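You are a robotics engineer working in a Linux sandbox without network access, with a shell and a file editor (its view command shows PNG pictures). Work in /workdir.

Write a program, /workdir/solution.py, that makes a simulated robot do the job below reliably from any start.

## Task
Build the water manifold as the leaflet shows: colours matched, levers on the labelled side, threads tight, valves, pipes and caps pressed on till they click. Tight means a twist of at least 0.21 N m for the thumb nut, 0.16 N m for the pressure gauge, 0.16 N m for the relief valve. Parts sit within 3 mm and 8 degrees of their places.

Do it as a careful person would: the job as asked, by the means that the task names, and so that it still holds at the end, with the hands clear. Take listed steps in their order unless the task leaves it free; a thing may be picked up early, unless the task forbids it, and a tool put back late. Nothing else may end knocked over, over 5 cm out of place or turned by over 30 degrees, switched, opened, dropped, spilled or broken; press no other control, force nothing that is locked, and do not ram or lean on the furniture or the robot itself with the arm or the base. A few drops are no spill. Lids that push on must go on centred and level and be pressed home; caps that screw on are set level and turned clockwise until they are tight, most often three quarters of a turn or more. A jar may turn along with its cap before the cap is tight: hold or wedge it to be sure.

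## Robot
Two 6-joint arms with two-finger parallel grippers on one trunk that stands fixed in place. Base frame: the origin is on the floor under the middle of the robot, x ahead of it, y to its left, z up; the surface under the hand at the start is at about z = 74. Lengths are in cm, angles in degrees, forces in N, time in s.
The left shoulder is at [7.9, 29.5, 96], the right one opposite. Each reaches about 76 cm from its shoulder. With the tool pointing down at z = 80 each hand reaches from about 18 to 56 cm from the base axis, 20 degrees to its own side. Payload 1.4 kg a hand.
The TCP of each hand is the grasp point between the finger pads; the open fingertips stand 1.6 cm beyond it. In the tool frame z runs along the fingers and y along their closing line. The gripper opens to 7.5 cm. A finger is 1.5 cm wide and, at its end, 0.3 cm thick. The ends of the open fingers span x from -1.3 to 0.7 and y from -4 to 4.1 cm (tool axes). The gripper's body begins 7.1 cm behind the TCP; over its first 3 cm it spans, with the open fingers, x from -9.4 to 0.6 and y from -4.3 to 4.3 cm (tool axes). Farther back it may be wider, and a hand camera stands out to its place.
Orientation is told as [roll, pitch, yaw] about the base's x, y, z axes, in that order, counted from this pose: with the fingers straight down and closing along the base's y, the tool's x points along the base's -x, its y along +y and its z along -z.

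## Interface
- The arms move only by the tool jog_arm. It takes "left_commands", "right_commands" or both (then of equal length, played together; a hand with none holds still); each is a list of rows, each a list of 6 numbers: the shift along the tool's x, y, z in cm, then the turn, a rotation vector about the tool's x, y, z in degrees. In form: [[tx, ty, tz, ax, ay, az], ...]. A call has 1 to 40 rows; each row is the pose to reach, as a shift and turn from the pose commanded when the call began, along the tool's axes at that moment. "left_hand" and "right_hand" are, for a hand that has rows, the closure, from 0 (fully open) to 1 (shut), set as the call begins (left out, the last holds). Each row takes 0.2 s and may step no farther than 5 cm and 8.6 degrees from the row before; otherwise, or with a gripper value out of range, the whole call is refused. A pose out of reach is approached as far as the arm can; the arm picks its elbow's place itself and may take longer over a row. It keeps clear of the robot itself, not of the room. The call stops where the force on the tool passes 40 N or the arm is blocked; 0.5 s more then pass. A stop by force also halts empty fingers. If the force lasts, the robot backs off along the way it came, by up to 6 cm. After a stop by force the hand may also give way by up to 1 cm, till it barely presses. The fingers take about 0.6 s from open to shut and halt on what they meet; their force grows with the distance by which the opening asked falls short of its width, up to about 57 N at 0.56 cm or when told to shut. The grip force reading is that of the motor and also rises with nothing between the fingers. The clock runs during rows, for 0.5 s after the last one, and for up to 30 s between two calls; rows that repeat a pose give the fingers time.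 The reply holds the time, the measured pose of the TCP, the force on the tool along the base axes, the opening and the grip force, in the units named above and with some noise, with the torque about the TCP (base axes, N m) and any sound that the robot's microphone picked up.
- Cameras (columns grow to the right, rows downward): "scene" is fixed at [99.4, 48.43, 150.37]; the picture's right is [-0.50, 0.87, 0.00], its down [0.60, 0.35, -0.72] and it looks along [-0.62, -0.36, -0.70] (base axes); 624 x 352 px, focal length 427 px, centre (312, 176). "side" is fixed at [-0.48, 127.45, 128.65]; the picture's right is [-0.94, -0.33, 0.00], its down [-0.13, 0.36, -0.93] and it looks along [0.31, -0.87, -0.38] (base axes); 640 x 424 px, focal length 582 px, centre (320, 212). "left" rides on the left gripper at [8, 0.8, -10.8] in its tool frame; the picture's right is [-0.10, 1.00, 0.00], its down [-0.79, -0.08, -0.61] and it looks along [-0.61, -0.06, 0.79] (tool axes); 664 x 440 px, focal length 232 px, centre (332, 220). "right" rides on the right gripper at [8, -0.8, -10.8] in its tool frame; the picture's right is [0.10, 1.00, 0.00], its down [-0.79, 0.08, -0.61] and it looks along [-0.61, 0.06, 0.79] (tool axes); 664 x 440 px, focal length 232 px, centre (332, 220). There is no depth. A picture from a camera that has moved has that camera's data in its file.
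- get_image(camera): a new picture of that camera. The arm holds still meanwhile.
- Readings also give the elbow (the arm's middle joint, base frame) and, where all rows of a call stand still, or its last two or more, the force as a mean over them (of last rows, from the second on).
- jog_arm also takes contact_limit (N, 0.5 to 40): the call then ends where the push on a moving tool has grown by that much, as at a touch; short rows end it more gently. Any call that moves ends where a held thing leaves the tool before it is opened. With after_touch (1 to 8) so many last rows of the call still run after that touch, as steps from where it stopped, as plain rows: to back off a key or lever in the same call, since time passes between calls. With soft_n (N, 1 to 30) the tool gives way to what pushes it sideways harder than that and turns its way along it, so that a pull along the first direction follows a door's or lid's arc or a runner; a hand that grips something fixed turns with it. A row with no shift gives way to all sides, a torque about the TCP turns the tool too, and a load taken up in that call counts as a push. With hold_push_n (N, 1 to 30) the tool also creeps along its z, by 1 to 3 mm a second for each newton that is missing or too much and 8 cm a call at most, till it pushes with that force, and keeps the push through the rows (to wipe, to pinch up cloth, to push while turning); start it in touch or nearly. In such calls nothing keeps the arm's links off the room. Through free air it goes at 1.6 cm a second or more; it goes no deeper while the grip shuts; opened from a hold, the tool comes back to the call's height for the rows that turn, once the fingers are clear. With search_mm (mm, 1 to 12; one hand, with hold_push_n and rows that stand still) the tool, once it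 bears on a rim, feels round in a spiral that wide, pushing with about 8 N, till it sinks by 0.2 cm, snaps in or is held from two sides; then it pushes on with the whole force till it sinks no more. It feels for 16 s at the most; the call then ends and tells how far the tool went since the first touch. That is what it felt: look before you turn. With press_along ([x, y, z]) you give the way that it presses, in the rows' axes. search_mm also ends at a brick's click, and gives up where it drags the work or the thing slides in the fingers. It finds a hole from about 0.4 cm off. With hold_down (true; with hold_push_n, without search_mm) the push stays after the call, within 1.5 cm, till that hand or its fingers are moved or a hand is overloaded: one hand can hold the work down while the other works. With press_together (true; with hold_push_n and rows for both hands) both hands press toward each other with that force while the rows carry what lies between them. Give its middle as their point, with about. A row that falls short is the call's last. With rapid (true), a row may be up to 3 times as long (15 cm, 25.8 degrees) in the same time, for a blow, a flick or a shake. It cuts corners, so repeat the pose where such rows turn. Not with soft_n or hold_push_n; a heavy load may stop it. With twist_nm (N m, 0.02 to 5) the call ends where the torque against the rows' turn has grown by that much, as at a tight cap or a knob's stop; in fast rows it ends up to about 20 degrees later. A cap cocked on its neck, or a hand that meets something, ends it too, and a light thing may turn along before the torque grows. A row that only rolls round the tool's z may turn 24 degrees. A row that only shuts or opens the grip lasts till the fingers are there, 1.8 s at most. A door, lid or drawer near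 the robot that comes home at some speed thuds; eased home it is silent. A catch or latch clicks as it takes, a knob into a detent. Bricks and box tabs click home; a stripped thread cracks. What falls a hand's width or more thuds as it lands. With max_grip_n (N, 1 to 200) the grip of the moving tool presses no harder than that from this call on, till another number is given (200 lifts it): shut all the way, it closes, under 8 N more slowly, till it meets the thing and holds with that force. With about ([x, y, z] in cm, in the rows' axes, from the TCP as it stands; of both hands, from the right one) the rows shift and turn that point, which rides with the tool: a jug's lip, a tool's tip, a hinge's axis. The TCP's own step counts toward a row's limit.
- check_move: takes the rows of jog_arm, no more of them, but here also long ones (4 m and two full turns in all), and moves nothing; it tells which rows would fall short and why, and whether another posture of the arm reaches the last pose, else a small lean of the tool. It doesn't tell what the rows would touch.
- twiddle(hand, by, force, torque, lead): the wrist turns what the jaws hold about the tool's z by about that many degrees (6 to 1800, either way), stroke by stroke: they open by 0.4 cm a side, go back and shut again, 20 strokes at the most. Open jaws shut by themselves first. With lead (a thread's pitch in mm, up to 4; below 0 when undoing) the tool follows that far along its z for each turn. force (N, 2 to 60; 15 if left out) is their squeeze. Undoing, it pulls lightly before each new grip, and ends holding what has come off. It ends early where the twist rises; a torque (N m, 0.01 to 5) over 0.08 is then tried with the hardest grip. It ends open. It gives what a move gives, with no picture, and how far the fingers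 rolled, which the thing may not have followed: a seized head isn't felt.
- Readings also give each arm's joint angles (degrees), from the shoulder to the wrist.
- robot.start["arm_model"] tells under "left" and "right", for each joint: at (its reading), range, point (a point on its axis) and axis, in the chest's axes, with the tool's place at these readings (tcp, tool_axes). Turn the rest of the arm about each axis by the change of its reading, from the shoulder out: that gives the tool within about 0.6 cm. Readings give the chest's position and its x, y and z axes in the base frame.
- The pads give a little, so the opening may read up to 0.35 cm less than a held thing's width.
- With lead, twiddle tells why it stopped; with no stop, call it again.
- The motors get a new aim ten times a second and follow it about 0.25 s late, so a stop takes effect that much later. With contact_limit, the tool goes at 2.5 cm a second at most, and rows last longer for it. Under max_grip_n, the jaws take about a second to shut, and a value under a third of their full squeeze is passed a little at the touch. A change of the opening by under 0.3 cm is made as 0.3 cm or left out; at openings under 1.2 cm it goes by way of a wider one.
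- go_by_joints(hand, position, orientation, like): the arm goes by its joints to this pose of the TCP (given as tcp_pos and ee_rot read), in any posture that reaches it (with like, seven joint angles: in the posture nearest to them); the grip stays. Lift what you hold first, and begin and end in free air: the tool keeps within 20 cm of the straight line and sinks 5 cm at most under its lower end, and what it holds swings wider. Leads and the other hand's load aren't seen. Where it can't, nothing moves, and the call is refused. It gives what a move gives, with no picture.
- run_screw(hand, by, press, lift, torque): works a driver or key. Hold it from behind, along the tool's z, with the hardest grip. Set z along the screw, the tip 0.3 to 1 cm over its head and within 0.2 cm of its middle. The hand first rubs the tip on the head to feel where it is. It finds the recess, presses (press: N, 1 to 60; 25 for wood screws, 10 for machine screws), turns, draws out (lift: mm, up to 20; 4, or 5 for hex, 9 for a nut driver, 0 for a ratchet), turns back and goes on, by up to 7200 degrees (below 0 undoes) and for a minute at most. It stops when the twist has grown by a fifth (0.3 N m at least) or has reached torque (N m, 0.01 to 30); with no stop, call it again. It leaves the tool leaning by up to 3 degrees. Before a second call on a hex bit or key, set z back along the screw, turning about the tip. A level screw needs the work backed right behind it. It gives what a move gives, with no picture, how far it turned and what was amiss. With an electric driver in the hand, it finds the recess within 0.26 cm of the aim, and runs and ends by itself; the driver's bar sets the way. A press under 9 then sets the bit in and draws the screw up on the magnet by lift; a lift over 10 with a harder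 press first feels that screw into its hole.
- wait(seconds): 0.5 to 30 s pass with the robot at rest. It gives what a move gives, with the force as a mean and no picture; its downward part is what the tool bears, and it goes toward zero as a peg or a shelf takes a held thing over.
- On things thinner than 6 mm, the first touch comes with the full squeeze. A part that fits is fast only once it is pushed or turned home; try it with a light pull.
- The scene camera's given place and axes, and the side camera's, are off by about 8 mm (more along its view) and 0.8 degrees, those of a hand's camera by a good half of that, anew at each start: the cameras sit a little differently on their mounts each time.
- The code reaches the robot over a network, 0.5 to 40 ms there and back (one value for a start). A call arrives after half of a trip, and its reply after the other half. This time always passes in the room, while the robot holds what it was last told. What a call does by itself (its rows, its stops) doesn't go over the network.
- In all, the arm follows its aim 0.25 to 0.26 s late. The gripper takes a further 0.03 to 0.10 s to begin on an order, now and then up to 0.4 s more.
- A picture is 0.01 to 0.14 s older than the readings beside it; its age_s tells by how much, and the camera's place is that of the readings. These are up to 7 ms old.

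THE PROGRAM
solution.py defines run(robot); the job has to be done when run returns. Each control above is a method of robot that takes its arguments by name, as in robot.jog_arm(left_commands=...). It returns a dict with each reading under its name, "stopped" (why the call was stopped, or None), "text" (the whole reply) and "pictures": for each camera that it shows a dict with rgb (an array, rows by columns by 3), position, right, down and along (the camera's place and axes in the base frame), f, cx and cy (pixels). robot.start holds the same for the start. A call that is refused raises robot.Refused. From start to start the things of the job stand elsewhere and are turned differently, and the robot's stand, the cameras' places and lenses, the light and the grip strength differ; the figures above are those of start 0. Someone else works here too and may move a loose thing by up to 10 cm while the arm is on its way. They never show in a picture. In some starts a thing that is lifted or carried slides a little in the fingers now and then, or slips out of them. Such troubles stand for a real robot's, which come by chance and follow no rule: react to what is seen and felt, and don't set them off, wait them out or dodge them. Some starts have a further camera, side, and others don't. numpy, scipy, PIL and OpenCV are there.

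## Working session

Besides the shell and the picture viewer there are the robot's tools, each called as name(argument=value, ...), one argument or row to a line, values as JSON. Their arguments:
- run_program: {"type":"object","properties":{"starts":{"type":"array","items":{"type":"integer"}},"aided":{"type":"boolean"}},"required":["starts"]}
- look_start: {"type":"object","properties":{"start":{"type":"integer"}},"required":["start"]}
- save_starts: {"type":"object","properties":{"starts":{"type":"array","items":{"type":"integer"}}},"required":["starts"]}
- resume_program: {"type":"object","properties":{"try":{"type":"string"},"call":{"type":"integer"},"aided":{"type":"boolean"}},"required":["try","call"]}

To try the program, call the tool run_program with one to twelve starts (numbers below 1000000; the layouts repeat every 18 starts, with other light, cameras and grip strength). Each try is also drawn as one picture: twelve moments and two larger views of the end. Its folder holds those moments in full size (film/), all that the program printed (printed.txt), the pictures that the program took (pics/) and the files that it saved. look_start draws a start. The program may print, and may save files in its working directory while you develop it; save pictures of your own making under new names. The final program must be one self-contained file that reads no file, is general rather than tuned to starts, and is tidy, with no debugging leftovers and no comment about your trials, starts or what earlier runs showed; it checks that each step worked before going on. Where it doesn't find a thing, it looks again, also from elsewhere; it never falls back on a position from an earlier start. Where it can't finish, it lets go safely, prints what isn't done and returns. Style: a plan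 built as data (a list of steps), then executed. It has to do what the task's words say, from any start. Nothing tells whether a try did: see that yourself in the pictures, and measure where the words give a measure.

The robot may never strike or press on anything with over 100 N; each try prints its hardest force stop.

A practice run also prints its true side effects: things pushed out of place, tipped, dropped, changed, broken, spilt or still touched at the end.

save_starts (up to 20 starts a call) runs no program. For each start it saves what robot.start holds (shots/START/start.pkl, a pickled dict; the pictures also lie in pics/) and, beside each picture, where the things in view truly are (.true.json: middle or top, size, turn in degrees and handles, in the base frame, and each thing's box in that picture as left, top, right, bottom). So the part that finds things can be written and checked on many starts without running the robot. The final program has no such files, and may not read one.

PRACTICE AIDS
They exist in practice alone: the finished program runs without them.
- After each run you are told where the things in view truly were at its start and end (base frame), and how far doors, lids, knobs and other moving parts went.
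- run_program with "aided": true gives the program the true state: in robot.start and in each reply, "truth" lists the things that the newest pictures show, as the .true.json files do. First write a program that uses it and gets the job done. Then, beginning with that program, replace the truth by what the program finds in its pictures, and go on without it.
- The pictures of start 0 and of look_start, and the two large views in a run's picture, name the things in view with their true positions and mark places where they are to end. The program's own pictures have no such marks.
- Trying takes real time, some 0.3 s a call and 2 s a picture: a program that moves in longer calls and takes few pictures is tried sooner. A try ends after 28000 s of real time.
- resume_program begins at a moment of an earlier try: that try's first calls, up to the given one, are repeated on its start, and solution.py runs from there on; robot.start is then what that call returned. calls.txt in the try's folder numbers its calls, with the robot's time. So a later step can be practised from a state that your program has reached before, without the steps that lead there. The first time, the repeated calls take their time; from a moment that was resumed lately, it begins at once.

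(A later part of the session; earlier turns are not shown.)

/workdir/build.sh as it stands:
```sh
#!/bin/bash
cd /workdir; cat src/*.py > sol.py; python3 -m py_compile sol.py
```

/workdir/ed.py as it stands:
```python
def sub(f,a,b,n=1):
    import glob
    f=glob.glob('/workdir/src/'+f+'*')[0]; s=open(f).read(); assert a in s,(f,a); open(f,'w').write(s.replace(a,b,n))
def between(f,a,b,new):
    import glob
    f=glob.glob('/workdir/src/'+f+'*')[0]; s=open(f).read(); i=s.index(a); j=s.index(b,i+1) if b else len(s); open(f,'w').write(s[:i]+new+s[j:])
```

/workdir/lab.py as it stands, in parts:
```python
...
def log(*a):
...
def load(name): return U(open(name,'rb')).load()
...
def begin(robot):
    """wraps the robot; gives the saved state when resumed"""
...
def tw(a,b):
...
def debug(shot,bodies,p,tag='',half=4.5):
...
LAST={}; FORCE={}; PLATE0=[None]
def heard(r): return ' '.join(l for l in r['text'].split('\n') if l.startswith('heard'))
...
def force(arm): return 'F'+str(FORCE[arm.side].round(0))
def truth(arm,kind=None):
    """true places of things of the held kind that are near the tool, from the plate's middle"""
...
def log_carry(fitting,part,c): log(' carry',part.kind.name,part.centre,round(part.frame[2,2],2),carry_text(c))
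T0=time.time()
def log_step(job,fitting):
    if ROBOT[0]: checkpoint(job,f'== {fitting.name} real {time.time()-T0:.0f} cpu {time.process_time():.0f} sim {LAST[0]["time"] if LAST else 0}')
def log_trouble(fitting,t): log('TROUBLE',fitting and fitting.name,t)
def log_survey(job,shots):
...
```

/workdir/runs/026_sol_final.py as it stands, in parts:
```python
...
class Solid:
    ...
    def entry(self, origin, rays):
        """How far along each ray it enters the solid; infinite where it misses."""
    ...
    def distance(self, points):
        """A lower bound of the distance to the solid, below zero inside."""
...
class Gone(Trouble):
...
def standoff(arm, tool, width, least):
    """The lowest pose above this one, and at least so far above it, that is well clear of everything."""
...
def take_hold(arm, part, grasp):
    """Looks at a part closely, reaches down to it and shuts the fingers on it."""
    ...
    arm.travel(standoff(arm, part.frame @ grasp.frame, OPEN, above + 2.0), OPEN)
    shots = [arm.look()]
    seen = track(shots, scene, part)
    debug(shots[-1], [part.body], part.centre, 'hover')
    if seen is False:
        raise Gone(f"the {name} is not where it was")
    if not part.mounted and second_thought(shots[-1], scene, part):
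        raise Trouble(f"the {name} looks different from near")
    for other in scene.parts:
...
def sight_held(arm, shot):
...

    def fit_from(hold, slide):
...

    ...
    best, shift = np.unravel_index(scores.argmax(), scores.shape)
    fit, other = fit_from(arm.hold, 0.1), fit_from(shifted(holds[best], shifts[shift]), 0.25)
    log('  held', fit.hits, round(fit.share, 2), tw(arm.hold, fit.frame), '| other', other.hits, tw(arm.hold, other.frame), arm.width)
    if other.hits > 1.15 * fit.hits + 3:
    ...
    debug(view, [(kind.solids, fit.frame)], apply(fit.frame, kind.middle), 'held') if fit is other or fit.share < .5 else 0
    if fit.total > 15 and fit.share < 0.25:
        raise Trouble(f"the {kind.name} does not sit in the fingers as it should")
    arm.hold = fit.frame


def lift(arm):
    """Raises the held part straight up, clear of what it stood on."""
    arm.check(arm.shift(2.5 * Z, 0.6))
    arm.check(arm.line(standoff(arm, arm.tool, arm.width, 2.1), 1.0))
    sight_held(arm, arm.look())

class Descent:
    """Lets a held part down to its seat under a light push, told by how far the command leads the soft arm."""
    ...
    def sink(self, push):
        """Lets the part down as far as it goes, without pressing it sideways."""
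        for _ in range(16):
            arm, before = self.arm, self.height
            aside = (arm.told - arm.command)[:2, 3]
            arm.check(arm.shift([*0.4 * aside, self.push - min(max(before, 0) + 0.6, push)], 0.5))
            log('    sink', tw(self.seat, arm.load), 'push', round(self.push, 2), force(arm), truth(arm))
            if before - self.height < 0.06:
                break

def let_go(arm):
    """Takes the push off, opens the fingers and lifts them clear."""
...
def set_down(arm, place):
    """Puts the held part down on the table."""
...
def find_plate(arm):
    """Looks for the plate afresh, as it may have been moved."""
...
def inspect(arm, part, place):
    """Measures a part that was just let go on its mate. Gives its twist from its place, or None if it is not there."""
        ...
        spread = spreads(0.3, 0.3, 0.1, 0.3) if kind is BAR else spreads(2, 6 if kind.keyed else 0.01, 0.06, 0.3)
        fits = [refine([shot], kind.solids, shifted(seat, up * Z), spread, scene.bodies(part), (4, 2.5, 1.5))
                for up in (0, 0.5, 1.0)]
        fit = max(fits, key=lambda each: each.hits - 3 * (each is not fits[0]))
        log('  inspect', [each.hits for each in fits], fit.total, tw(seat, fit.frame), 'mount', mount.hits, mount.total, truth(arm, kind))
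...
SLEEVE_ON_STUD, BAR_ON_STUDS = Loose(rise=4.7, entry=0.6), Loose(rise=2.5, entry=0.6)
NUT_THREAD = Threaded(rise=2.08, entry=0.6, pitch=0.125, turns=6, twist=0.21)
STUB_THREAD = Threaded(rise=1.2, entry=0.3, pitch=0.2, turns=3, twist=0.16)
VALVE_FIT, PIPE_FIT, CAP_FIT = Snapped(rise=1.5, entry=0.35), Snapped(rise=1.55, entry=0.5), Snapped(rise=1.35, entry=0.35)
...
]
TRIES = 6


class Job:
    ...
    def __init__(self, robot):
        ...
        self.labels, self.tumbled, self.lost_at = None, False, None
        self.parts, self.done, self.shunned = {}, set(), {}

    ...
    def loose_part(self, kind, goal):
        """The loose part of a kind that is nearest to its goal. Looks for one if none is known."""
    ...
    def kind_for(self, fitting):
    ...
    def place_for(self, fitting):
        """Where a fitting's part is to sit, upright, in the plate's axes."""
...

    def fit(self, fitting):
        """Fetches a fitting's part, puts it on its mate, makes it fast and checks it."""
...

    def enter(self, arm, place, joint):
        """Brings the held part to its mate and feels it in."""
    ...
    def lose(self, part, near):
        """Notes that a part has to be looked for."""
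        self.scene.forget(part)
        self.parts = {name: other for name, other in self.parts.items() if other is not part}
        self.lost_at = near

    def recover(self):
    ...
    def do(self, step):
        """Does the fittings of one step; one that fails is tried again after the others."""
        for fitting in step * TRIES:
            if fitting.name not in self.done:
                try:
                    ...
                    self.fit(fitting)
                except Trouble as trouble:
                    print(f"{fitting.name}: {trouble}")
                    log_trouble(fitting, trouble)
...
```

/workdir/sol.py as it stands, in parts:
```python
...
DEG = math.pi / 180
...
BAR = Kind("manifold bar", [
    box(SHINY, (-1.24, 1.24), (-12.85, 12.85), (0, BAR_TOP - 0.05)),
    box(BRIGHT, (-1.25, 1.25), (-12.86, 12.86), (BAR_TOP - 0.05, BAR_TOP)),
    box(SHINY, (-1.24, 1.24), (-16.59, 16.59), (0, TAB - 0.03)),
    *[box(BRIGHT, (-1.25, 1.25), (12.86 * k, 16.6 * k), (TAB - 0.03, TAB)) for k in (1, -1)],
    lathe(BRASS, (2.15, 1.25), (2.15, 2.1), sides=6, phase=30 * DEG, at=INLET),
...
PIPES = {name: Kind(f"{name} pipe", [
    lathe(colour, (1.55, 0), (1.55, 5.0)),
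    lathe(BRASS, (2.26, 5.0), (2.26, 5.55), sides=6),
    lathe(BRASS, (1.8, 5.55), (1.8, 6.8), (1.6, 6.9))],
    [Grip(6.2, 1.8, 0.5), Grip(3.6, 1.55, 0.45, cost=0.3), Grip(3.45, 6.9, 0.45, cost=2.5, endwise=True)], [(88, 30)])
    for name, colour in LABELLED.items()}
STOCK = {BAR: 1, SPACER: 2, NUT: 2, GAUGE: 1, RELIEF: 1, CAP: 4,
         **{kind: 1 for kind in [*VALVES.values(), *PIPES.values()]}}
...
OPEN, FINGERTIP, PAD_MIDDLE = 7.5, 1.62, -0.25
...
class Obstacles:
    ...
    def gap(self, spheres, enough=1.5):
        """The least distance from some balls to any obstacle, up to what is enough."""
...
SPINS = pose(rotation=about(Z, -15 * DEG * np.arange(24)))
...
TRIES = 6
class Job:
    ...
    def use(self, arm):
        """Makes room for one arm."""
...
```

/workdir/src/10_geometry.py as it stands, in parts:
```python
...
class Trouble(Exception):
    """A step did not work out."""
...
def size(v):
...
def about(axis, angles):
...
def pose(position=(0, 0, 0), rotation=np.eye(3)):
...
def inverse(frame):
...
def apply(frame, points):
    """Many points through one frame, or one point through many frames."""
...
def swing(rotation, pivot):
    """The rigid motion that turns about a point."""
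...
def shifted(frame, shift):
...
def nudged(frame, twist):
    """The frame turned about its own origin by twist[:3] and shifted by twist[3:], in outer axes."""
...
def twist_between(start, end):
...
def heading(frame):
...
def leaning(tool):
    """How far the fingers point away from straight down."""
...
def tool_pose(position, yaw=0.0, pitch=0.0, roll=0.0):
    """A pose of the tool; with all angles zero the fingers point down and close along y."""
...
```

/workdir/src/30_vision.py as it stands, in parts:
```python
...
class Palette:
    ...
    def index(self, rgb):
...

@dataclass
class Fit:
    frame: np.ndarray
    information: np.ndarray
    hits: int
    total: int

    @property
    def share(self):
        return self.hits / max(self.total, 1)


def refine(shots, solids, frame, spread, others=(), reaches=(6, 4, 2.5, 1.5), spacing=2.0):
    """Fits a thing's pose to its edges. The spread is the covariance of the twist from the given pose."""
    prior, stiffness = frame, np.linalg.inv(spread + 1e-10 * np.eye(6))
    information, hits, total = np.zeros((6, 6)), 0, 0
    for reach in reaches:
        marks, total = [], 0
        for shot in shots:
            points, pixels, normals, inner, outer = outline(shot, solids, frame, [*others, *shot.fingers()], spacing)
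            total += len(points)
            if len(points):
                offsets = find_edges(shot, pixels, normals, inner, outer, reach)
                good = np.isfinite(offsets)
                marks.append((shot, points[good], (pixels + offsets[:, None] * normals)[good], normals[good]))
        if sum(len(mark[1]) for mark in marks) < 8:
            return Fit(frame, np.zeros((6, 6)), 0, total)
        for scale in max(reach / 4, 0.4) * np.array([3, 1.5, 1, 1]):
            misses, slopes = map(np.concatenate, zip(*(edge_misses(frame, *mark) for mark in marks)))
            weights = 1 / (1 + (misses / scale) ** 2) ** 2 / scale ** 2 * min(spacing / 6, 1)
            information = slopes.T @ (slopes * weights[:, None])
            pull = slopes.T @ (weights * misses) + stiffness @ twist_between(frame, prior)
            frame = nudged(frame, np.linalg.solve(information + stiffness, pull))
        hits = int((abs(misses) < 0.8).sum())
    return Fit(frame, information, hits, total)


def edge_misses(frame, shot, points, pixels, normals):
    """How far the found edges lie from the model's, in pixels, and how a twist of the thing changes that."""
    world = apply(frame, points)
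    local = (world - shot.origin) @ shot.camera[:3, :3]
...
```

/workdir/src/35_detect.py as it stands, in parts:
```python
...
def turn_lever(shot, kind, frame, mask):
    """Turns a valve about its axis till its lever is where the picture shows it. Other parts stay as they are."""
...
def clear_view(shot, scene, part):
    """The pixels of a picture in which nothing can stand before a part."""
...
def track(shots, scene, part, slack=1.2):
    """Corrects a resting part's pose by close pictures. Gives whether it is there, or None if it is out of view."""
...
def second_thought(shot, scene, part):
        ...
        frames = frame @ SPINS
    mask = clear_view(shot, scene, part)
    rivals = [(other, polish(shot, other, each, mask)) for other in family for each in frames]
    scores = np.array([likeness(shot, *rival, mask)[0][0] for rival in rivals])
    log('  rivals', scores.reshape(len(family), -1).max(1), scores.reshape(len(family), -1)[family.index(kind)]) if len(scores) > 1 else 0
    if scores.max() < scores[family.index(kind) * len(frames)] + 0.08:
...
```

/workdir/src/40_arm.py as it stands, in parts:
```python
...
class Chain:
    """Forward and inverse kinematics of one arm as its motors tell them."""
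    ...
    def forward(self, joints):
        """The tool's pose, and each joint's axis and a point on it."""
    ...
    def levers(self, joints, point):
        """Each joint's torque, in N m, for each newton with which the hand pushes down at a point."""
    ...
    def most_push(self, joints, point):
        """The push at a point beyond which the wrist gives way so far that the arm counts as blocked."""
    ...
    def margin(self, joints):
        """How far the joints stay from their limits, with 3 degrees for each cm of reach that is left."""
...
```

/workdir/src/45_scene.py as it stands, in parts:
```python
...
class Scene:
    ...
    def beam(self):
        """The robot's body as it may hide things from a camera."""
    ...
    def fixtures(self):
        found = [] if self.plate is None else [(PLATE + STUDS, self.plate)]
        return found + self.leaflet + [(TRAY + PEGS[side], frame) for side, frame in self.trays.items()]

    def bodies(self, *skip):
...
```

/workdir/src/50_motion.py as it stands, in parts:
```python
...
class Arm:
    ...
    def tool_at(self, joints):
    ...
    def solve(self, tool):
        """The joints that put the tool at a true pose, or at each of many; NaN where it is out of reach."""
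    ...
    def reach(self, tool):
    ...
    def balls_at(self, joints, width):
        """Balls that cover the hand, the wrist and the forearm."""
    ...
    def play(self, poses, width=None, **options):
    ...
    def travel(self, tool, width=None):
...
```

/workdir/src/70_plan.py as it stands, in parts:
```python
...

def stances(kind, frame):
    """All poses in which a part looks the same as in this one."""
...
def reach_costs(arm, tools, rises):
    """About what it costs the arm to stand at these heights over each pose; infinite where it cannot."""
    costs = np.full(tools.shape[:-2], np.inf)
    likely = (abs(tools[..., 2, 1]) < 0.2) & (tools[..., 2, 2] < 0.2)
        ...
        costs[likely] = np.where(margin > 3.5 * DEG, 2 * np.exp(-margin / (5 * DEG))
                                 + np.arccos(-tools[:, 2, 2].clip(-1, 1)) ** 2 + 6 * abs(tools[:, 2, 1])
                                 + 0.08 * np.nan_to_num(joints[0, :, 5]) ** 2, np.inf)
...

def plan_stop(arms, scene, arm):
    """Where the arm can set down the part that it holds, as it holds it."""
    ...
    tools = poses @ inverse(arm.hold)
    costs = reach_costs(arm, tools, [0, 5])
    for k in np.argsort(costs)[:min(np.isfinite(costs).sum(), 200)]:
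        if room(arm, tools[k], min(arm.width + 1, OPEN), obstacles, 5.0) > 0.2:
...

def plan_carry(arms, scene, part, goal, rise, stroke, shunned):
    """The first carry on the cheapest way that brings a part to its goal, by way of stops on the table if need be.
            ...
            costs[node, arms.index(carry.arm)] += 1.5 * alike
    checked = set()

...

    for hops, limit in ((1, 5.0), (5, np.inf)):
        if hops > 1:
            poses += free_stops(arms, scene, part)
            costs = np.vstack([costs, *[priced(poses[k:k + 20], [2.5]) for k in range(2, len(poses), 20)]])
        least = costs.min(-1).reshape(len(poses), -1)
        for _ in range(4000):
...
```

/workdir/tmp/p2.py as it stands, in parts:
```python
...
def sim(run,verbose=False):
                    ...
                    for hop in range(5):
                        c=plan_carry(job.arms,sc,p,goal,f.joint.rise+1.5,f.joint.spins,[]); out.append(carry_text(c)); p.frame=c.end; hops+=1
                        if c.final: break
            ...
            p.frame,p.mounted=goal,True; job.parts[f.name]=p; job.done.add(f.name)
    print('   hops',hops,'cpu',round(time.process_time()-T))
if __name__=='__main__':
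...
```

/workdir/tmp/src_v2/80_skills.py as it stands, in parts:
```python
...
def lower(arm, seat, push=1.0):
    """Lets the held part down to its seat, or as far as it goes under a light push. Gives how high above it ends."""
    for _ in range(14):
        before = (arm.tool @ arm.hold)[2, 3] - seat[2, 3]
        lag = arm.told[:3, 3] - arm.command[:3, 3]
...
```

```bash
cd /workdir && ./py - <<'E'
from ed import *
between('70',"    found = []\n    for grip in kind.grips:","def stances(",'''    found, skin = [], np.vstack([solid.skin(0.25) for solid in kind.solids])
    skin = skin if kind.keyed else np.vstack([skin, apply(SPINS[2], skin)])
    for grip in kind.grips:
        leans = [0] if grip.endwise else range(-grip.lean, grip.lean + 1, 5)
        for spin, lean, roll in itertools.product(grip.turns, leans, (90, -90) if grip.endwise else [0]):
            frame = tool_pose((0, 0, grip.height), spin * DEG, lean * DEG, roll * DEG)
            sideways = frame[:3, 1] * np.sign(frame[0, 1]) * grip.offset
            frame = shifted(frame, sideways - frame[:3, 2] * (FINGERTIP - grip.depth) - frame[:3, 0] * PAD_MIDDLE)
            points = apply(inverse(frame), skin)
            points[:, 1] = abs(points[:, 1])
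            beyond = points[points[:, 1] > grip.width / 2 + 0.06] - Y * grip.width / 2
            if all((solid.distance(beyond + shift * X) > 0).all() for solid in FINGER_ROOM for shift in (-0.2, 0.2)):
                found.append(Grasp(frame, grip.width, grip.width if kind is BAR else 2 * points[:, 1].max(), grip.cost))
    return found


''')
sub('70',"costs = np.full(tools.shape[:-2], np.inf)","costs = np.full(tools.shape[:-2], np.inf, np.float32)")
sub('70',"np.arccos(-tools[:, 2, 2].clip(-1, 1)) ** 2","leaning(tools) ** 2")
between('70',"def plan_carry(","    checked = set()",'''def plan_carry(arms, scene, part, goal, joint, shunned):
    """The first carry on the cheapest way that brings a part to its goal, by way of stops on the table if need be.

    At the goal the hand needs the room and the strength that the joint asks. Grasps like the shunned carries' cost more.
    """
    kind, obstacles, rise, stroke = part.kind, scene.obstacles(part), joint.rise + 1.5, joint.spins
    grasps = grasps_of(kind)
    frames, extra = np.array([grasp.frame for grasp in grasps]), np.float32([grasp.cost for grasp in grasps])

    def priced(poses, rises):
        tools = stances(kind, np.array(poses))[:, None] @ frames[:, None]
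        return np.stack([reach_costs(arm, tools, rises) + extra[:, None] / 2 for arm in arms], 1)

    poses = [part.frame, goal]
    costs = np.vstack([priced([part.frame], [0, 5]), priced([goal], [0, 3 if part.mounted else rise])])
    costs[1] = np.mean([np.roll(costs[1], -k, -1) for k in range(stroke + 1)], 0) * 2
    costs[1] += [np.nan_to_num(joint.strain(arm, stances(kind, goal) @ frames[:, None], goal[:3, 3])) for arm in arms]
    for carry in shunned:
        for node, frame in enumerate((carry.start, carry.end)):
            tools = stances(kind, poses[node]) @ frames[:, None]
            alike = np.einsum("...ij,ij", tools[..., :3, :3], (frame @ carry.grasp.frame)[:3, :3]) > 2.8
            costs[node, arms.index(carry.arm)] += 0.8 * alike
''')
sub('70','''    for hops, limit in ((1, 5.0), (5, np.inf)):
        if hops > 1:
            poses += free_stops(arms, scene, part)
            costs = np.vstack([costs, *[priced(poses[k:k + 20], [2.5]) for k in range(2, len(poses), 20)]])
''','''    for hops, limit in [(1, np.inf)] if part.mounted else [(1, 5.0), (5, np.inf)]:
        if hops > 1:
            poses += free_stops(arms, scene, part)
            costs = np.vstack([costs, *[priced([stop], [2.5]) + np.float32(topples(kind, stop)) for stop in poses[2:]]])
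''')
sub('70','''def plan_stop(''','''def topples(kind, frames):
    """What it costs that a part might fall over from a stop."""
    return 2.0 * (frames[..., 2, 2] > 0.9) * (kind in PIPES.values())


def plan_stop(''')
sub('70',"    costs = reach_costs(arm, tools, [0, 5])\n","    costs = reach_costs(arm, tools, [0, 5]) + topples(part.kind, poses)\n")

# --- skills
sub('80','''    shots = [arm.look()]
    seen = track(shots, scene, part)
    debug(''','''    shots = [arm.look()]
    seen = track(shots, scene, part)
    if seen is None:
        shots = [arm.look_at(part.centre, 20)]
        seen = track(shots, scene, part)
        arm.travel(standoff(arm, part.frame @ grasp.frame, OPEN, above + 2.0))
    debug(''')
sub('80','''    fit, other = fit_from(arm.hold, 0.1), fit_from(shifted(holds[best], shifts[shift]), 0.25)
''','''    slid = turn_lever(view, kind, shifted(holds[best], shifts[shift]), view.open)
    fit, other = fit_from(arm.hold, 0.1), fit_from(slid, 0.25)
''')
sub('80','''    if fit.total > 15 and fit.share < 0.25:
        raise Trouble(f"the {kind.name} does not sit in the fingers as it should")
    arm.hold = fit.frame
''','''    if fit.share > 0.25:
        arm.hold = fit.frame
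''')
sub('80','''    """Raises the held part straight up, clear of what it stood on."""
    arm.check(arm.shift(2.5 * Z, 0.6))
''','''    """Raises the held part clear of what it stood on, and out from under the robot's beam."""
    under = BEAM_FRONT + 1.5 - apply(inverse(arm.scene.trunk) @ arm.load, arm.held.kind.skin)[:, 0].min()
    arm.check(arm.shift(2.5 * Z + max(under, 0) * X, 0.6))
''')
sub('80','''            if before - self.height < 0.06:
''','''            if before - self.height < 0.06 and size(aside) < 0.3:
''')
sub('80',"[*0.4 * aside,","[*0.5 * aside,")
sub('80',"for _ in range(16):\n            arm, before","for _ in range(14):\n            arm, before")
sub('80','''        fits = [refine([shot], kind.solids, shifted(seat, up * Z), spread, scene.bodies(part), (4, 2.5, 1.5))
                for up in (0, 0.5, 1.0)]
''','''        mask = clear_view(shot, scene, part)
        fits = [refine([shot], kind.solids, turn_lever(shot, kind, shifted(seat, up * Z), mask), spread,
                       scene.bodies(part), (4, 2.5, 1.5)) for up in (0, 0.5, 1.0)]
''')

# --- joints
between('85',"@dataclass\nclass Loose",None,'''@dataclass
class Loose:
    """A part that slides down over a stud and lies there.

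    Its foot meets its mate at the rise above its seat, and it has found its way once it is lower by the entry.
    """
    rise: float
    entry: float
    spins = 0
    felt = False

    def strain(self, arm, tools, point):
        """What it costs the arm to make the part fast from each of these poses."""
        return np.zeros(tools.shape[:-2])

    def fasten(self, arm, descent, fresh):
        """Gives whether the part is fast. One that is fresh on its mate may be left for a better grasp."""
        descent.sink(1.1)
        return descent.height < 0.4


@dataclass
class Threaded(Loose):
    """A part that is screwed down, stroke by stroke, till it takes a twist in N m. The pace is the turn of a row."""
    pitch: float
    turns: float
    twist: float
    pace: float
    spins = 3
    felt = True

    def strain(self, arm, tools, point):
        return 4.5 * np.clip((leaning(tools) - 22 * DEG) / (20 * DEG), 0, 1)

    def fasten(self, arm, descent, fresh):
        descent.sink(0.8)
        if fresh and leaning(arm.tool) > 45 * DEG:
            return False
        screw, stops = Screw(arm, self, descent.height), 0
        while screw.turned < 2 * math.pi * (self.turns + 3) and stops < 8:
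            stopped_at = screw.stroke()
            screw.regrip()
            if stopped_at is not None:
                if screw.tighten():
                    return True
                stops += 1
                screw.last = max(stopped_at - 6 * DEG, screw.first + 35 * DEG)
                screw.regrip()
        return False


class Screw:
    """Turns the held part clockwise about its own upright axis, however the hand leans."""

    def __init__(self, arm, thread, height):
        self.arm, self.thread, self.height = arm, thread, max(height, 0.0)
        self.axis = arm.load[:3, 3]
        self.home = pose(self.axis, about(Z, heading(arm.load))) @ inverse(arm.hold)
        self.turned, self.angle, self.trim, self.frictions = 0.0, 0.0, 0.0, [0.08]
        _, self.first, self.last, self.opening = max(self.strokes(margin) for margin in (0.85, 0.65, 0.5))
        log('  screw from', round(self.first / DEG), 'to', round(self.last / DEG), 'opening', round(self.opening, 2), 'height', round(self.height, 2))

    def strokes(self, margin):
        """The worth, the ends and the opening of the longest stroke with the fingers so far from the part."""
        arm, angles = self.arm, np.arange(-50, 101, 5) * DEG
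        obstacles, opening = arm.scene.obstacles(arm.held), arm.width + 2 * margin
        joints = arm.solve(shifted(self.tool(angles), -self.height * Z))
        free = np.array([arm.chain.margin(each) > 2 * DEG and obstacles.gap(arm.balls_at(each, opening), 0.3) > 0.2
                         for each in joints])
        runs, middle = ndimage.label(free)[0], abs(angles - 20 * DEG).argmin()
        if not free[middle]:
            return -margin, 5 * DEG, 40 * DEG, opening
        first, last = angles[runs == runs[middle]][[0, -1]]
        return (last - first) * margin ** 0.3, min(first, last - 35 * DEG), last, opening

    def tool(self, angle):
        sunk = min(self.thread.pitch * self.turned / (2 * math.pi), self.height)
        return shifted(swing(about(Z, -angle), self.axis) @ self.home, -sunk * Z)

    def turn_to(self, angle, pace=8 * DEG, width=None, **options):
        """Turns the hand; where the fingers are to move, it waits for them first."""
        arm = self.arm
        angles = np.linspace(self.angle, angle, int(abs(angle - self.angle) / pace) + 2)
        joints = arm.solve(shifted(self.tool(angles), self.trim * Z))
        if not np.isfinite(joints).all():
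            raise Trouble(f"the {arm.side} arm cannot turn the {arm.held.kind.name}")
        poses = list(arm.chain.forward(joints)[0])
        reply = arm.play(poses[1:] if width is None else [arm.command, *poses], width, **options)
        self.angle = -twist_between(self.home, arm.tool)[2] if reply["stopped"] else angle
        if arm.emptied:
            raise Trouble(f"the fingers lost the {arm.held.kind.name}")
        return reply

    def stroke(self):
        """Shuts the fingers and turns. Gives the angle at which a twist has stopped that, if one has."""
        start = self.angle
        reply = self.turn_to(self.last, self.thread.pace, 0.0, twist_nm=self.thread.twist + 0.09)
        self.turned += max(self.angle - start, 0)
        log('    stroke', round(self.turned / DEG), tw(self.tool(self.angle), self.arm.tool), self.arm.moment, self.arm.width, force(self.arm), reply["stopped"] and round(self.angle / DEG), truth(self.arm))
        if reply["stopped"]:
            return self.angle
        self.frictions.append(min(abs(self.arm.moment[2]), 0.2))
        return None

    def regrip(self):
        """Opens the fingers and turns them back to where the strokes begin."""
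        self.turn_to(self.first, width=self.opening)
        self.trim = np.clip(self.trim + 0.6 * (self.tool(self.first) - self.arm.tool)[2, 3], -0.6, 0.6)

    def tighten(self):
        """Shuts the fingers and turns on in small steps. Gives whether it is the part itself that bears the twist."""
        twists, friction = [0.0, 0.0], np.median(self.frictions)
        self.turn_to(self.first, width=0.0)
        while self.angle < self.first + 25 * DEG and min(twists[-2:]) < self.thread.twist + 0.15:
            self.turn_to(self.angle + (1.5 if twists[-1] > 0.1 else 2.5) * DEG)
            twists.append(self.arm.moment[2] - friction)
        self.turned += self.angle - self.first
        log('    tighten', np.array(twists[2:]), 'friction', friction, tw(self.tool(self.angle), self.arm.tool), truth(self.arm))
        return min(twists[-2:]) > self.thread.twist + 0.07


@dataclass
class Snapped(Loose):
    """A part that is pressed on till it clicks."""
    felt = True

    def strain(self, arm, tools, point):
        most = arm.chain.most_push(arm.solve(tools), apply(inverse(arm.calibration.foot), point))
        return 4.5 * np.clip((40 - most) / 20, 0, 1) ** 1.5

    def fasten(self, arm, descent, fresh):
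        descent.sink(0.8)
        part, press, push = arm.held, Press(arm, descent), 3.0
        log('  most push', round(press.most))
        if fresh and press.most < 18:
            return part.clicked
        while not part.clicked and push < press.most:
            push = min(push + 2.5, press.most)
            if press.bear(push)["stopped"]:
                return part.clicked
        for push in (min(push + 2, press.most), 0.6 * push, 0.25 * push, 0):
            if press.bear(push)["stopped"]:
                break
        return part.clicked


class Press:
    """Pushes the held part straight down. The soft joints are each set ahead by what their share of the push needs."""

    def __init__(self, arm, descent):
        self.arm, self.descent, self.trim, self.bend = arm, descent, np.zeros(3), np.zeros(6)
        self.upright = pose(arm.load[:3, 3], about(Z, heading(arm.load)))
        self.point = apply(inverse(arm.calibration.foot), arm.load[:3, 3])
        self.most = min(arm.chain.most_push(arm.joints, self.point), 42.0)

    @property
    def actual(self):
        """The part's pose, allowing for the bend that the motors do not tell."""
        return self.arm.tool_at(self.arm.joints - self.bend) @ self.arm.hold

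    def bear(self, push):
        arm, actual = self.arm, self.actual
        self.upright[2, 3] = actual[2, 3]
        self.trim = 0.85 * self.trim + np.clip(0.5 * twist_between(actual, self.upright)[:3], -DEG, DEG)
        torques = push * arm.chain.levers(arm.joints, self.point)
        self.bend = 0.62 * arm.calibration.give * torques
        joints = arm.reach(nudged(self.upright, np.r_[self.trim, 0, 0, 0]) @ inverse(arm.hold))
        joints = joints + self.descent.sag + self.bend + torques / Chain.STIFFNESS
        reply = arm.play(arm.path(arm.chain.forward(joints)[0], 2.0))
        log('    press', round(push), tw(self.descent.seat, self.actual), 'trim', self.trim / DEG, force(arm), arm.moment, reply["stopped"], heard(reply), truth(arm))
        if arm.emptied:
            raise Trouble(f"the fingers lost the {arm.held.kind.name}")
        return reply
''')

# --- job
sub('90',"turns=6, twist=0.21)","turns=6, twist=0.21, pace=8 * DEG)")
sub('90',"turns=3, twist=0.16)","turns=3, twist=0.16, pace=5 * DEG)")
sub('90',"TRIES = 6\n","ROUNDS, TRIES = 2, 4\nFAULTS = (Trouble, ValueError, IndexError)\n")
sub('90',"self.parts, self.done, self.shunned = {}, set(), {}","self.parts, self.done, self.fast, self.shunned = {}, set(), set(), {}")
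between('90',"    def fit(self, fitting):","    def enter(",'''    def fetch(self, fitting, part, goal):
        """Takes a part in a grasp that serves at its goal, setting it down and taking it anew as often as needed."""
        shunned = self.shunned.setdefault(fitting.name, [])
        for _ in range(6):
            carry = plan_carry(self.arms, self.scene, part, goal, fitting.joint, shunned)
            log_carry(fitting, part, carry)
            shunned.append(carry)
            arm = self.use(carry.arm)
            turned_anew = part.mounted and not part.kind.keyed
            part.frame = pose(part.frame[:3, 3], carry.end[:3, :3]) if turned_anew else carry.start
            try:
                take_hold(arm, part, carry.grasp)
            except Gone:
                if part.mounted:
                    find_plate(arm)
                if not part.mounted or len(shunned) > 2 and fitting.name not in self.fast:
                    self.lose(part, part.centre)
                raise
            if not part.mounted:
                lift(arm)
            if carry.final:
                return carry
            set_down(arm, carry.end)
            shunned.pop()
        raise Trouble(f"the {part.kind.name} does not get nearer to its place")

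    def fit(self, fitting):
        """Fetches a fitting's part, puts it on its mate, makes it fast and checks it."""
        scene, joint = self.scene, fitting.joint
        goal = self.place_for(fitting)
        part = self.parts.get(fitting.name) or self.loose_part(self.kind_for(fitting), scene.plate @ goal)
        carry = self.fetch(fitting, part, scene.plate @ goal)
        arm, place, fresh = carry.arm, inverse(scene.plate) @ carry.end, not part.mounted
        if fresh:
            part.clicked = False
            descent = self.enter(arm, place, joint)
            part.mounted, self.parts[fitting.name] = True, part
        else:
            arm.line(pose(arm.load[:3, 3], carry.end[:3, :3]) @ inverse(arm.hold), twist_nm=0.4)
            descent = Descent(arm, pose([*arm.load[:2, 3], carry.end[2, 3]], carry.end[:3, :3]), joint.rise)
        fast = joint.fasten(arm, descent, fresh)
        let_go(arm)
        self.judge(fitting, part, place, fast, inspect(arm, part, place))

    def judge(self, fitting, part, place, fast, miss):
        """Counts a fitting as done if it felt fast and looks right, or if it has felt fast twice."""
        if miss is None and not (fast and fitting.joint.felt):
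            self.lose(part, part.centre)
            raise Trouble(f"the {part.kind.name} is not on its place")
        looks_right = miss is None or size(miss[3:]) < 0.33 and size(miss[:2]) < 7 * DEG and abs(miss[2]) < 6 * DEG
        if not (fast and (looks_right or fitting.name in self.fast) or looks_right and not fitting.joint.felt):
            self.fast |= {fitting.name} if fast else set()
            raise Trouble(f"the {part.kind.name} is not home yet")
        seat = self.scene.plate @ place
        part.frame = seat if miss is None else nudged(seat, miss * [0, 0, 1, 1, 1, 0])
        self.done.add(fitting.name)

''')
sub('90','''        self.parts = {name: other for name, other in self.parts.items() if other is not part}
''','''        self.parts = {name: other for name, other in self.parts.items() if other is not part}
        self.fast &= set(self.parts)
''')
sub('90','''        """Does the fittings of one step; one that fails is tried again after the others."""
        for fitting in step * TRIES:
''','''        """Does the fittings of one step; one that keeps failing is tried again after the others."""
        for _, fitting, _ in itertools.product(range(ROUNDS), step, range(TRIES)):
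''')
sub('90',"                except Trouble as trouble:\n                    print(f\"{fitting.name}","                except FAULTS as trouble:\n                    print(f\"{fitting.name}")
sub('90',"            except Trouble as trouble:\n                print(f\"while","            except FAULTS as trouble:\n                print(f\"while")
sub('90',"            except Trouble as trouble:\n                print(trouble)","            except FAULTS as trouble:\n                print(trouble)")
sub('90',"    except Trouble as trouble:\n        print(f\"Giving","    except FAULTS as trouble:\n        print(f\"Giving")
s=open('lab.py').read()
s=s.replace("def log_trouble(fitting,t): log('TROUBLE',fitting and fitting.name,t)","def log_trouble(fitting,t): log('TROUBLE',fitting and fitting.name,t,'' if isinstance(t,Trouble) else traceback.format_exc())")
s=s.replace("""sim {LAST[0]["time"] if LAST else 0}')""","""sim {LAST[0]["time"] if LAST else 0} rss {rss()}')""").replace("T0=time.time()","T0=time.time()\ndef rss():\n    import resource; return resource.getrusage(resource.RUSAGE_SELF).ru_maxrss//1024")
open('lab.py','w').write(s)
s=open('tmp/p2.py').read().replace("f.joint.rise+1.5,f.joint.spins,[]","f.joint,[]").replace("'cpu',round(time.process_time()-T))","'cpu',round(time.process_time()-T),'rss',rss())")
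open('tmp/p2.py','w').write(s)
E
./build.sh && ./py - <<'E'
from lab import *
for k in STOCK:
    if 'red' in k.name or 'white' in k.name or 'green' in k.name: continue
    g=grasps_of(k); print(k.name,len(g))
    for w in sorted({x.width for x in g}):
        l=sorted({int(round(np.degrees(np.arctan2(x.frame[2,0],-x.frame[2,2])))) for x in g if x.width==w}); print('   ',w,l[0],l[-1],len(l), l if len(l)<22 and w<2 else '')
print(rss())
E
./py tmp/p2.py '026_start*'
```

```text
manifold bar 20
    5.97 -15 30 10 
spacer sleeve 45
    2.17 -110 110 45 
thumb nut 17
    2.72 -40 40 17 
pressure gauge 45
    4.55 -110 110 45 
relief valve 47
    2.75 -110 110 45 
    5.58 0 0 1 
test cap 45
    2.66 -110 110 45 
blue lever valve 432
    2.34 -110 110 45 
    3.42 -110 110 45 
    3.49 -110 110 45 
    5.0 0 0 1 
blue pipe 19
    1.55 -110 110 11 [-110, -105, 70, 75, 80, 85, 90, 95, 100, 105, 110]
    1.8 -10 15 6 [-10, -5, 0, 5, 10, 15]
    6.9 0 0 1 
125
026_start36 [44.91  3.69] []
   thumb nut at the far end up[31. 47.] l w2.72 -5>-5 stop[30.  5.]u | r w2.72 -15>-15 2
   relief valve ly[ 34. -35.] r w2.75 -1>-1 stop[ 35. -26.] | r w2.75 34>-50 stop[30.  5.]u | r w2.75 -10>-10 2
[0]   plan failed: start [20  0] goal [111  38] stops 432 checked 152
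   valve 1 ly[56. 39.] FAIL 4
[0]   plan failed: start [15  0] goal [99 51] stops 432 checked 167
   valve 2 ly[42. 43.] FAIL 4
[0]   plan failed: start [25  0] goal [68 83] stops 432 checked 33
   valve 4 ly[44. 38.] FAIL 3
[0]   plan failed: start [20  0] goal [111  38] stops 432 checked 152
   valve 1 ly[56. 39.] FAIL 4
[0]   plan failed: start [15  0] goal [99 51] stops 432 checked 167
   valve 2 ly[42. 43.] FAIL 4
[0]   plan failed: start [30  0] goal [68 71] stops 432 checked 170
   valve 4 ly[44. 38.] FAIL 4
   pipe 1 up[ 48. -26.] r w1.8 -5>-5 stop[30.  5.]u | l w1.8 -10>-10 1
   pipe 2 ly[ 44. -48.] r w1.55 -3>-3 stop[35. -9.] | l w1.55 -18>70 2
   cap 1 up[ 40. -20.] r w2.66 0>0 stop[32. -7.]u | l w2.66 -15>-15 1
   hops 22 cpu 33 rss 130
026_start37 [34.16 -0.95] []
   pressure gauge up[ 19. -24.] r w4.55 20>20 stop[24. -8.]u | l w4.55 0>0 2
   relief valve ly[ 21. -35.] r w5.58 16>16 stop[ 25. -17.] | l w2.75 -29>55 stop[27. 29.]u | l w2.75 -20>-20 7
[0]   plan failed: start [29  0] goal [91 78] stops 378 checked 105
   valve 2 ly[35. 36.] FAIL 3
[0]   plan failed: start [30  0] goal [69 99] stops 378 checked 94
   valve 4 ly[48. 38.] FAIL 3
[0]   plan failed: start [29  0] goal [91 78] stops 378 checked 98
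   valve 2 ly[35. 36.] FAIL 3
[0]   plan failed: start [30  0] goal [ 69 100] stops 378 checked 100
   valve 4 ly[48. 38.] FAIL 3
[0]   plan failed: start [ 0 15] goal [78 71] stops 133 checked 40
   pipe 2 ly[ 34. -49.] FAIL 1
[0]   plan failed: start [ 0 15] goal [78 71] stops 133 checked 40
   pipe 2 ly[ 34. -49.] FAIL 1
   hops 19 cpu 26 rss 130
026_start39 [36.03 -5.74] []
   thumb nut at the far end up[28. 34.] l w2.72 0>0 stop[24. -6.]u | r w2.72 10>10 2
[0]   plan failed: start [13  0] goal [91 85] stops 378 checked 54
   valve 1 ly[47. 28.] FAIL 3
[0]   plan failed: start [13  0] goal [91 85] stops 378 checked 54
   valve 1 ly[47. 28.] FAIL 3
[0]   plan failed: start [ 0 13] goal [45 71] stops 133 checked 34
   pipe 2 ly[ 24. -54.] FAIL 1
[0]   plan failed: start [ 0 13] goal [45 71] stops 133 checked 34
   pipe 2 ly[ 24. -54.] FAIL 1
   hops 18 cpu 12 rss 130
```

```bash
cd /workdir && cat tmp/p3.py; grep -h -A0 "shut" runs/026_start36/dbg.txt | cut -c1-90
```

```text
from lab import *
import lab,glob,show,dev,collections
def why(run,n,kind):
    job=load(f'{run}/ck_{n}.pkl')[1]; sc=job.scene; p=[p for p in sc.parts if p.kind is kind][0]
    print(run[-7:],kind.name,'rel',apply(inverse(sc.plate),p.centre),'axis',(inverse(sc.plate)@p.frame)[:3,2])
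    things={'trunk':[(TRUNK,sc.trunk)],'leaflet':sc.leaflet,**{f'tray{k}':[(TRAY,f)] for k,f in sc.trays.items()},**{f'pegs{k}':[(PEGS[k],f)] for k,f in sc.trays.items()},**{q.kind.name:[q.body] for q in sc.parts if q is not p}}
    things={k:Obstacles(v) for k,v in things.items()}; C=collections.Counter()
    for arm in job.arms:
        for g in grasps_of(kind):
            tools=stances(kind,p.frame)@g.frame; c=reach_costs(arm,tools,[0,5])
            for t in tools[np.isfinite(c)]:
                r={k:round(room(arm,t,min(g.span+.8,OPEN),o,5.),2) for k,o in things.items()}
                C[(arm.side,g.width,tuple(k for k,v in r.items() if v<.08) if max(r.values())>0 else 'all')]+=1
    print('  ',dict(C)); return job,p
ims=[]
for run,n,k in [('025_start38',180,VALVES['white']),('025_start40',120,VALVES['blue']),('025_start40',120,VALVES['white']),('025_start41',120,VALVES['white']),('025_start41',120,PIPES['green'])]:
    job,p=why('runs/'+run,n,k); sc=job.scene; S=[]
    for m,c,pic,l in dev.shots('runs/'+run):
        if m>62: arm=[a for a in job.arms if a.side==c][0]; S.append((size(np.array(pic['position'])-p.centre-12*Z),m,arm))
    d,m,arm=min(S,key=lambda s:s[0]); sh,t=replay_shot('runs/'+run,m,arm)
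    ims.append(show.zoom(sh,sc.bodies()+[(TRAY+PEGS[k],f) for k,f in sc.trays.items()],p.centre,8,380))
dev.grid(ims,3)
[134]   shut 2.03 2.17 [ 0.03  0.01  0.06  0.   -0.05 -0.01]
--
[170]   shut 2.02 2.17 [-0.09 -0.02  0.12  0.   -0.05  0.  ]
--
[214]   shut 5.92 5.97 [ 0.04 -0.34 -0.05 -0.04 -0.04  0.07]
--
[259]   shut 2.68 2.72 [ 0.06  0.11  0.1  -0.09 -0.04 -0.04]
--
[383]   shut 2.65 2.72 [ 0.12 -0.11  0.21 -0.02 -0.    0.05]
--
[412]   shut 2.66 2.72 [ 0.04 -0.   -0.04  0.07  0.06  0.07]
--
[522]   shut 3.38 2.72 [ 0.35 -0.48 -2.39  0.28  0.07  0.06]
[522] TROUBLE thumb nut at the far end the fingers did not shut on the thumb nut as they s
--
[539]   shut 2.54 2.72 [-0.31 -0.14  0.12 -0.08 -0.12  0.22]
--
[643]   shut 4.46 4.55 [ 0.25  0.17  0.07  0.08  0.04 -0.03]
--
[725]   shut 2.68 2.75 [-0.06 -0.08  0.06  0.01  0.   -0.02]
--
[868]   shut 4.99 5.0 [-0.04  0.12  0.13 -0.02 -0.03 -0.01]
--
[900]   shut 3.46 3.49 [-0.08  0.03 -0.15 -0.07 -0.02  0.02]
--
[945]   shut 4.99 5.0 [-0.    0.21 -0.32 -0.04  0.04  0.04]
--
[977]   shut 3.46 3.49 [ 0.18 -0.07  0.16  0.02 -0.02  0.05]
--
[1038]   shut 2.32 2.34 [-0.09  0.19 -0.03  0.03 -0.04  0.13]
--
[1097]   shut 3.46 3.49 [ 0.01 -0.02  0.08 -0.04 -0.    0.02]
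--
[1130]   shut 3.46 3.49 [ 0.07  0.12 -0.07  0.07  0.11 -0.01]
--
[1173]   shut 2.32 2.34 [-0.27  0.47 -0.25 -0.1   0.04  0.1 ]
--
[1244]   shut 3.46 3.42 [ 0.12  0.02 -0.1   0.01  0.01  0.06]
--
[1283]   shut 2.32 2.34 [-0.17 -0.09  0.19 -0.03  0.02 -0.07]
--
[1346]   shut 2.09 1.55 [ 0.07 -0.06 -0.24  0.03  0.01  0.08]
[1346] TROUBLE pipe 1 the fingers did not shut on the blue pipe as they should
--
[1360]   shut 1.73 1.8 [ 0.34  0.33  0.37 -0.01  0.2  -0.06]
--
[1428]   shut 1.69 1.8 [ 0.23 -0.14 -0.02  0.02 -0.01 -0.02]
--
[1480]   shut 1.69 1.8 [-0.    0.11 -0.06  0.01 -0.04 -0.13]
--
[1536]   shut 1.87 1.55 [-0.17  0.14 -0.13 -0.08  0.    0.  ]
--
[1598]   shut 1.85 1.8 [ 0.24  0.2   0.15 -0.04  0.02 -0.04]
--
[1630]   shut 1.85 1.8 [-0.01  0.32 -0.08 -0.07  0.03 -0.05]
--
[1663]   shut 2.57 2.66 [-0.    0.24 -0.15 -0.03 -0.08 -0.07]
--
[1724]   shut 2.57 2.66 [-0.34 -0.05  0.05  0.02  0.06 -0.01]
--
[1782]   shut 2.59 2.66 [-0.11  0.28 -0.07 -0.04 -0.01  0.02]
--
[1844]   shut 2.59 2.66 [-0.12 -0.1  -0.   -0.    0.02 -0.01]
```

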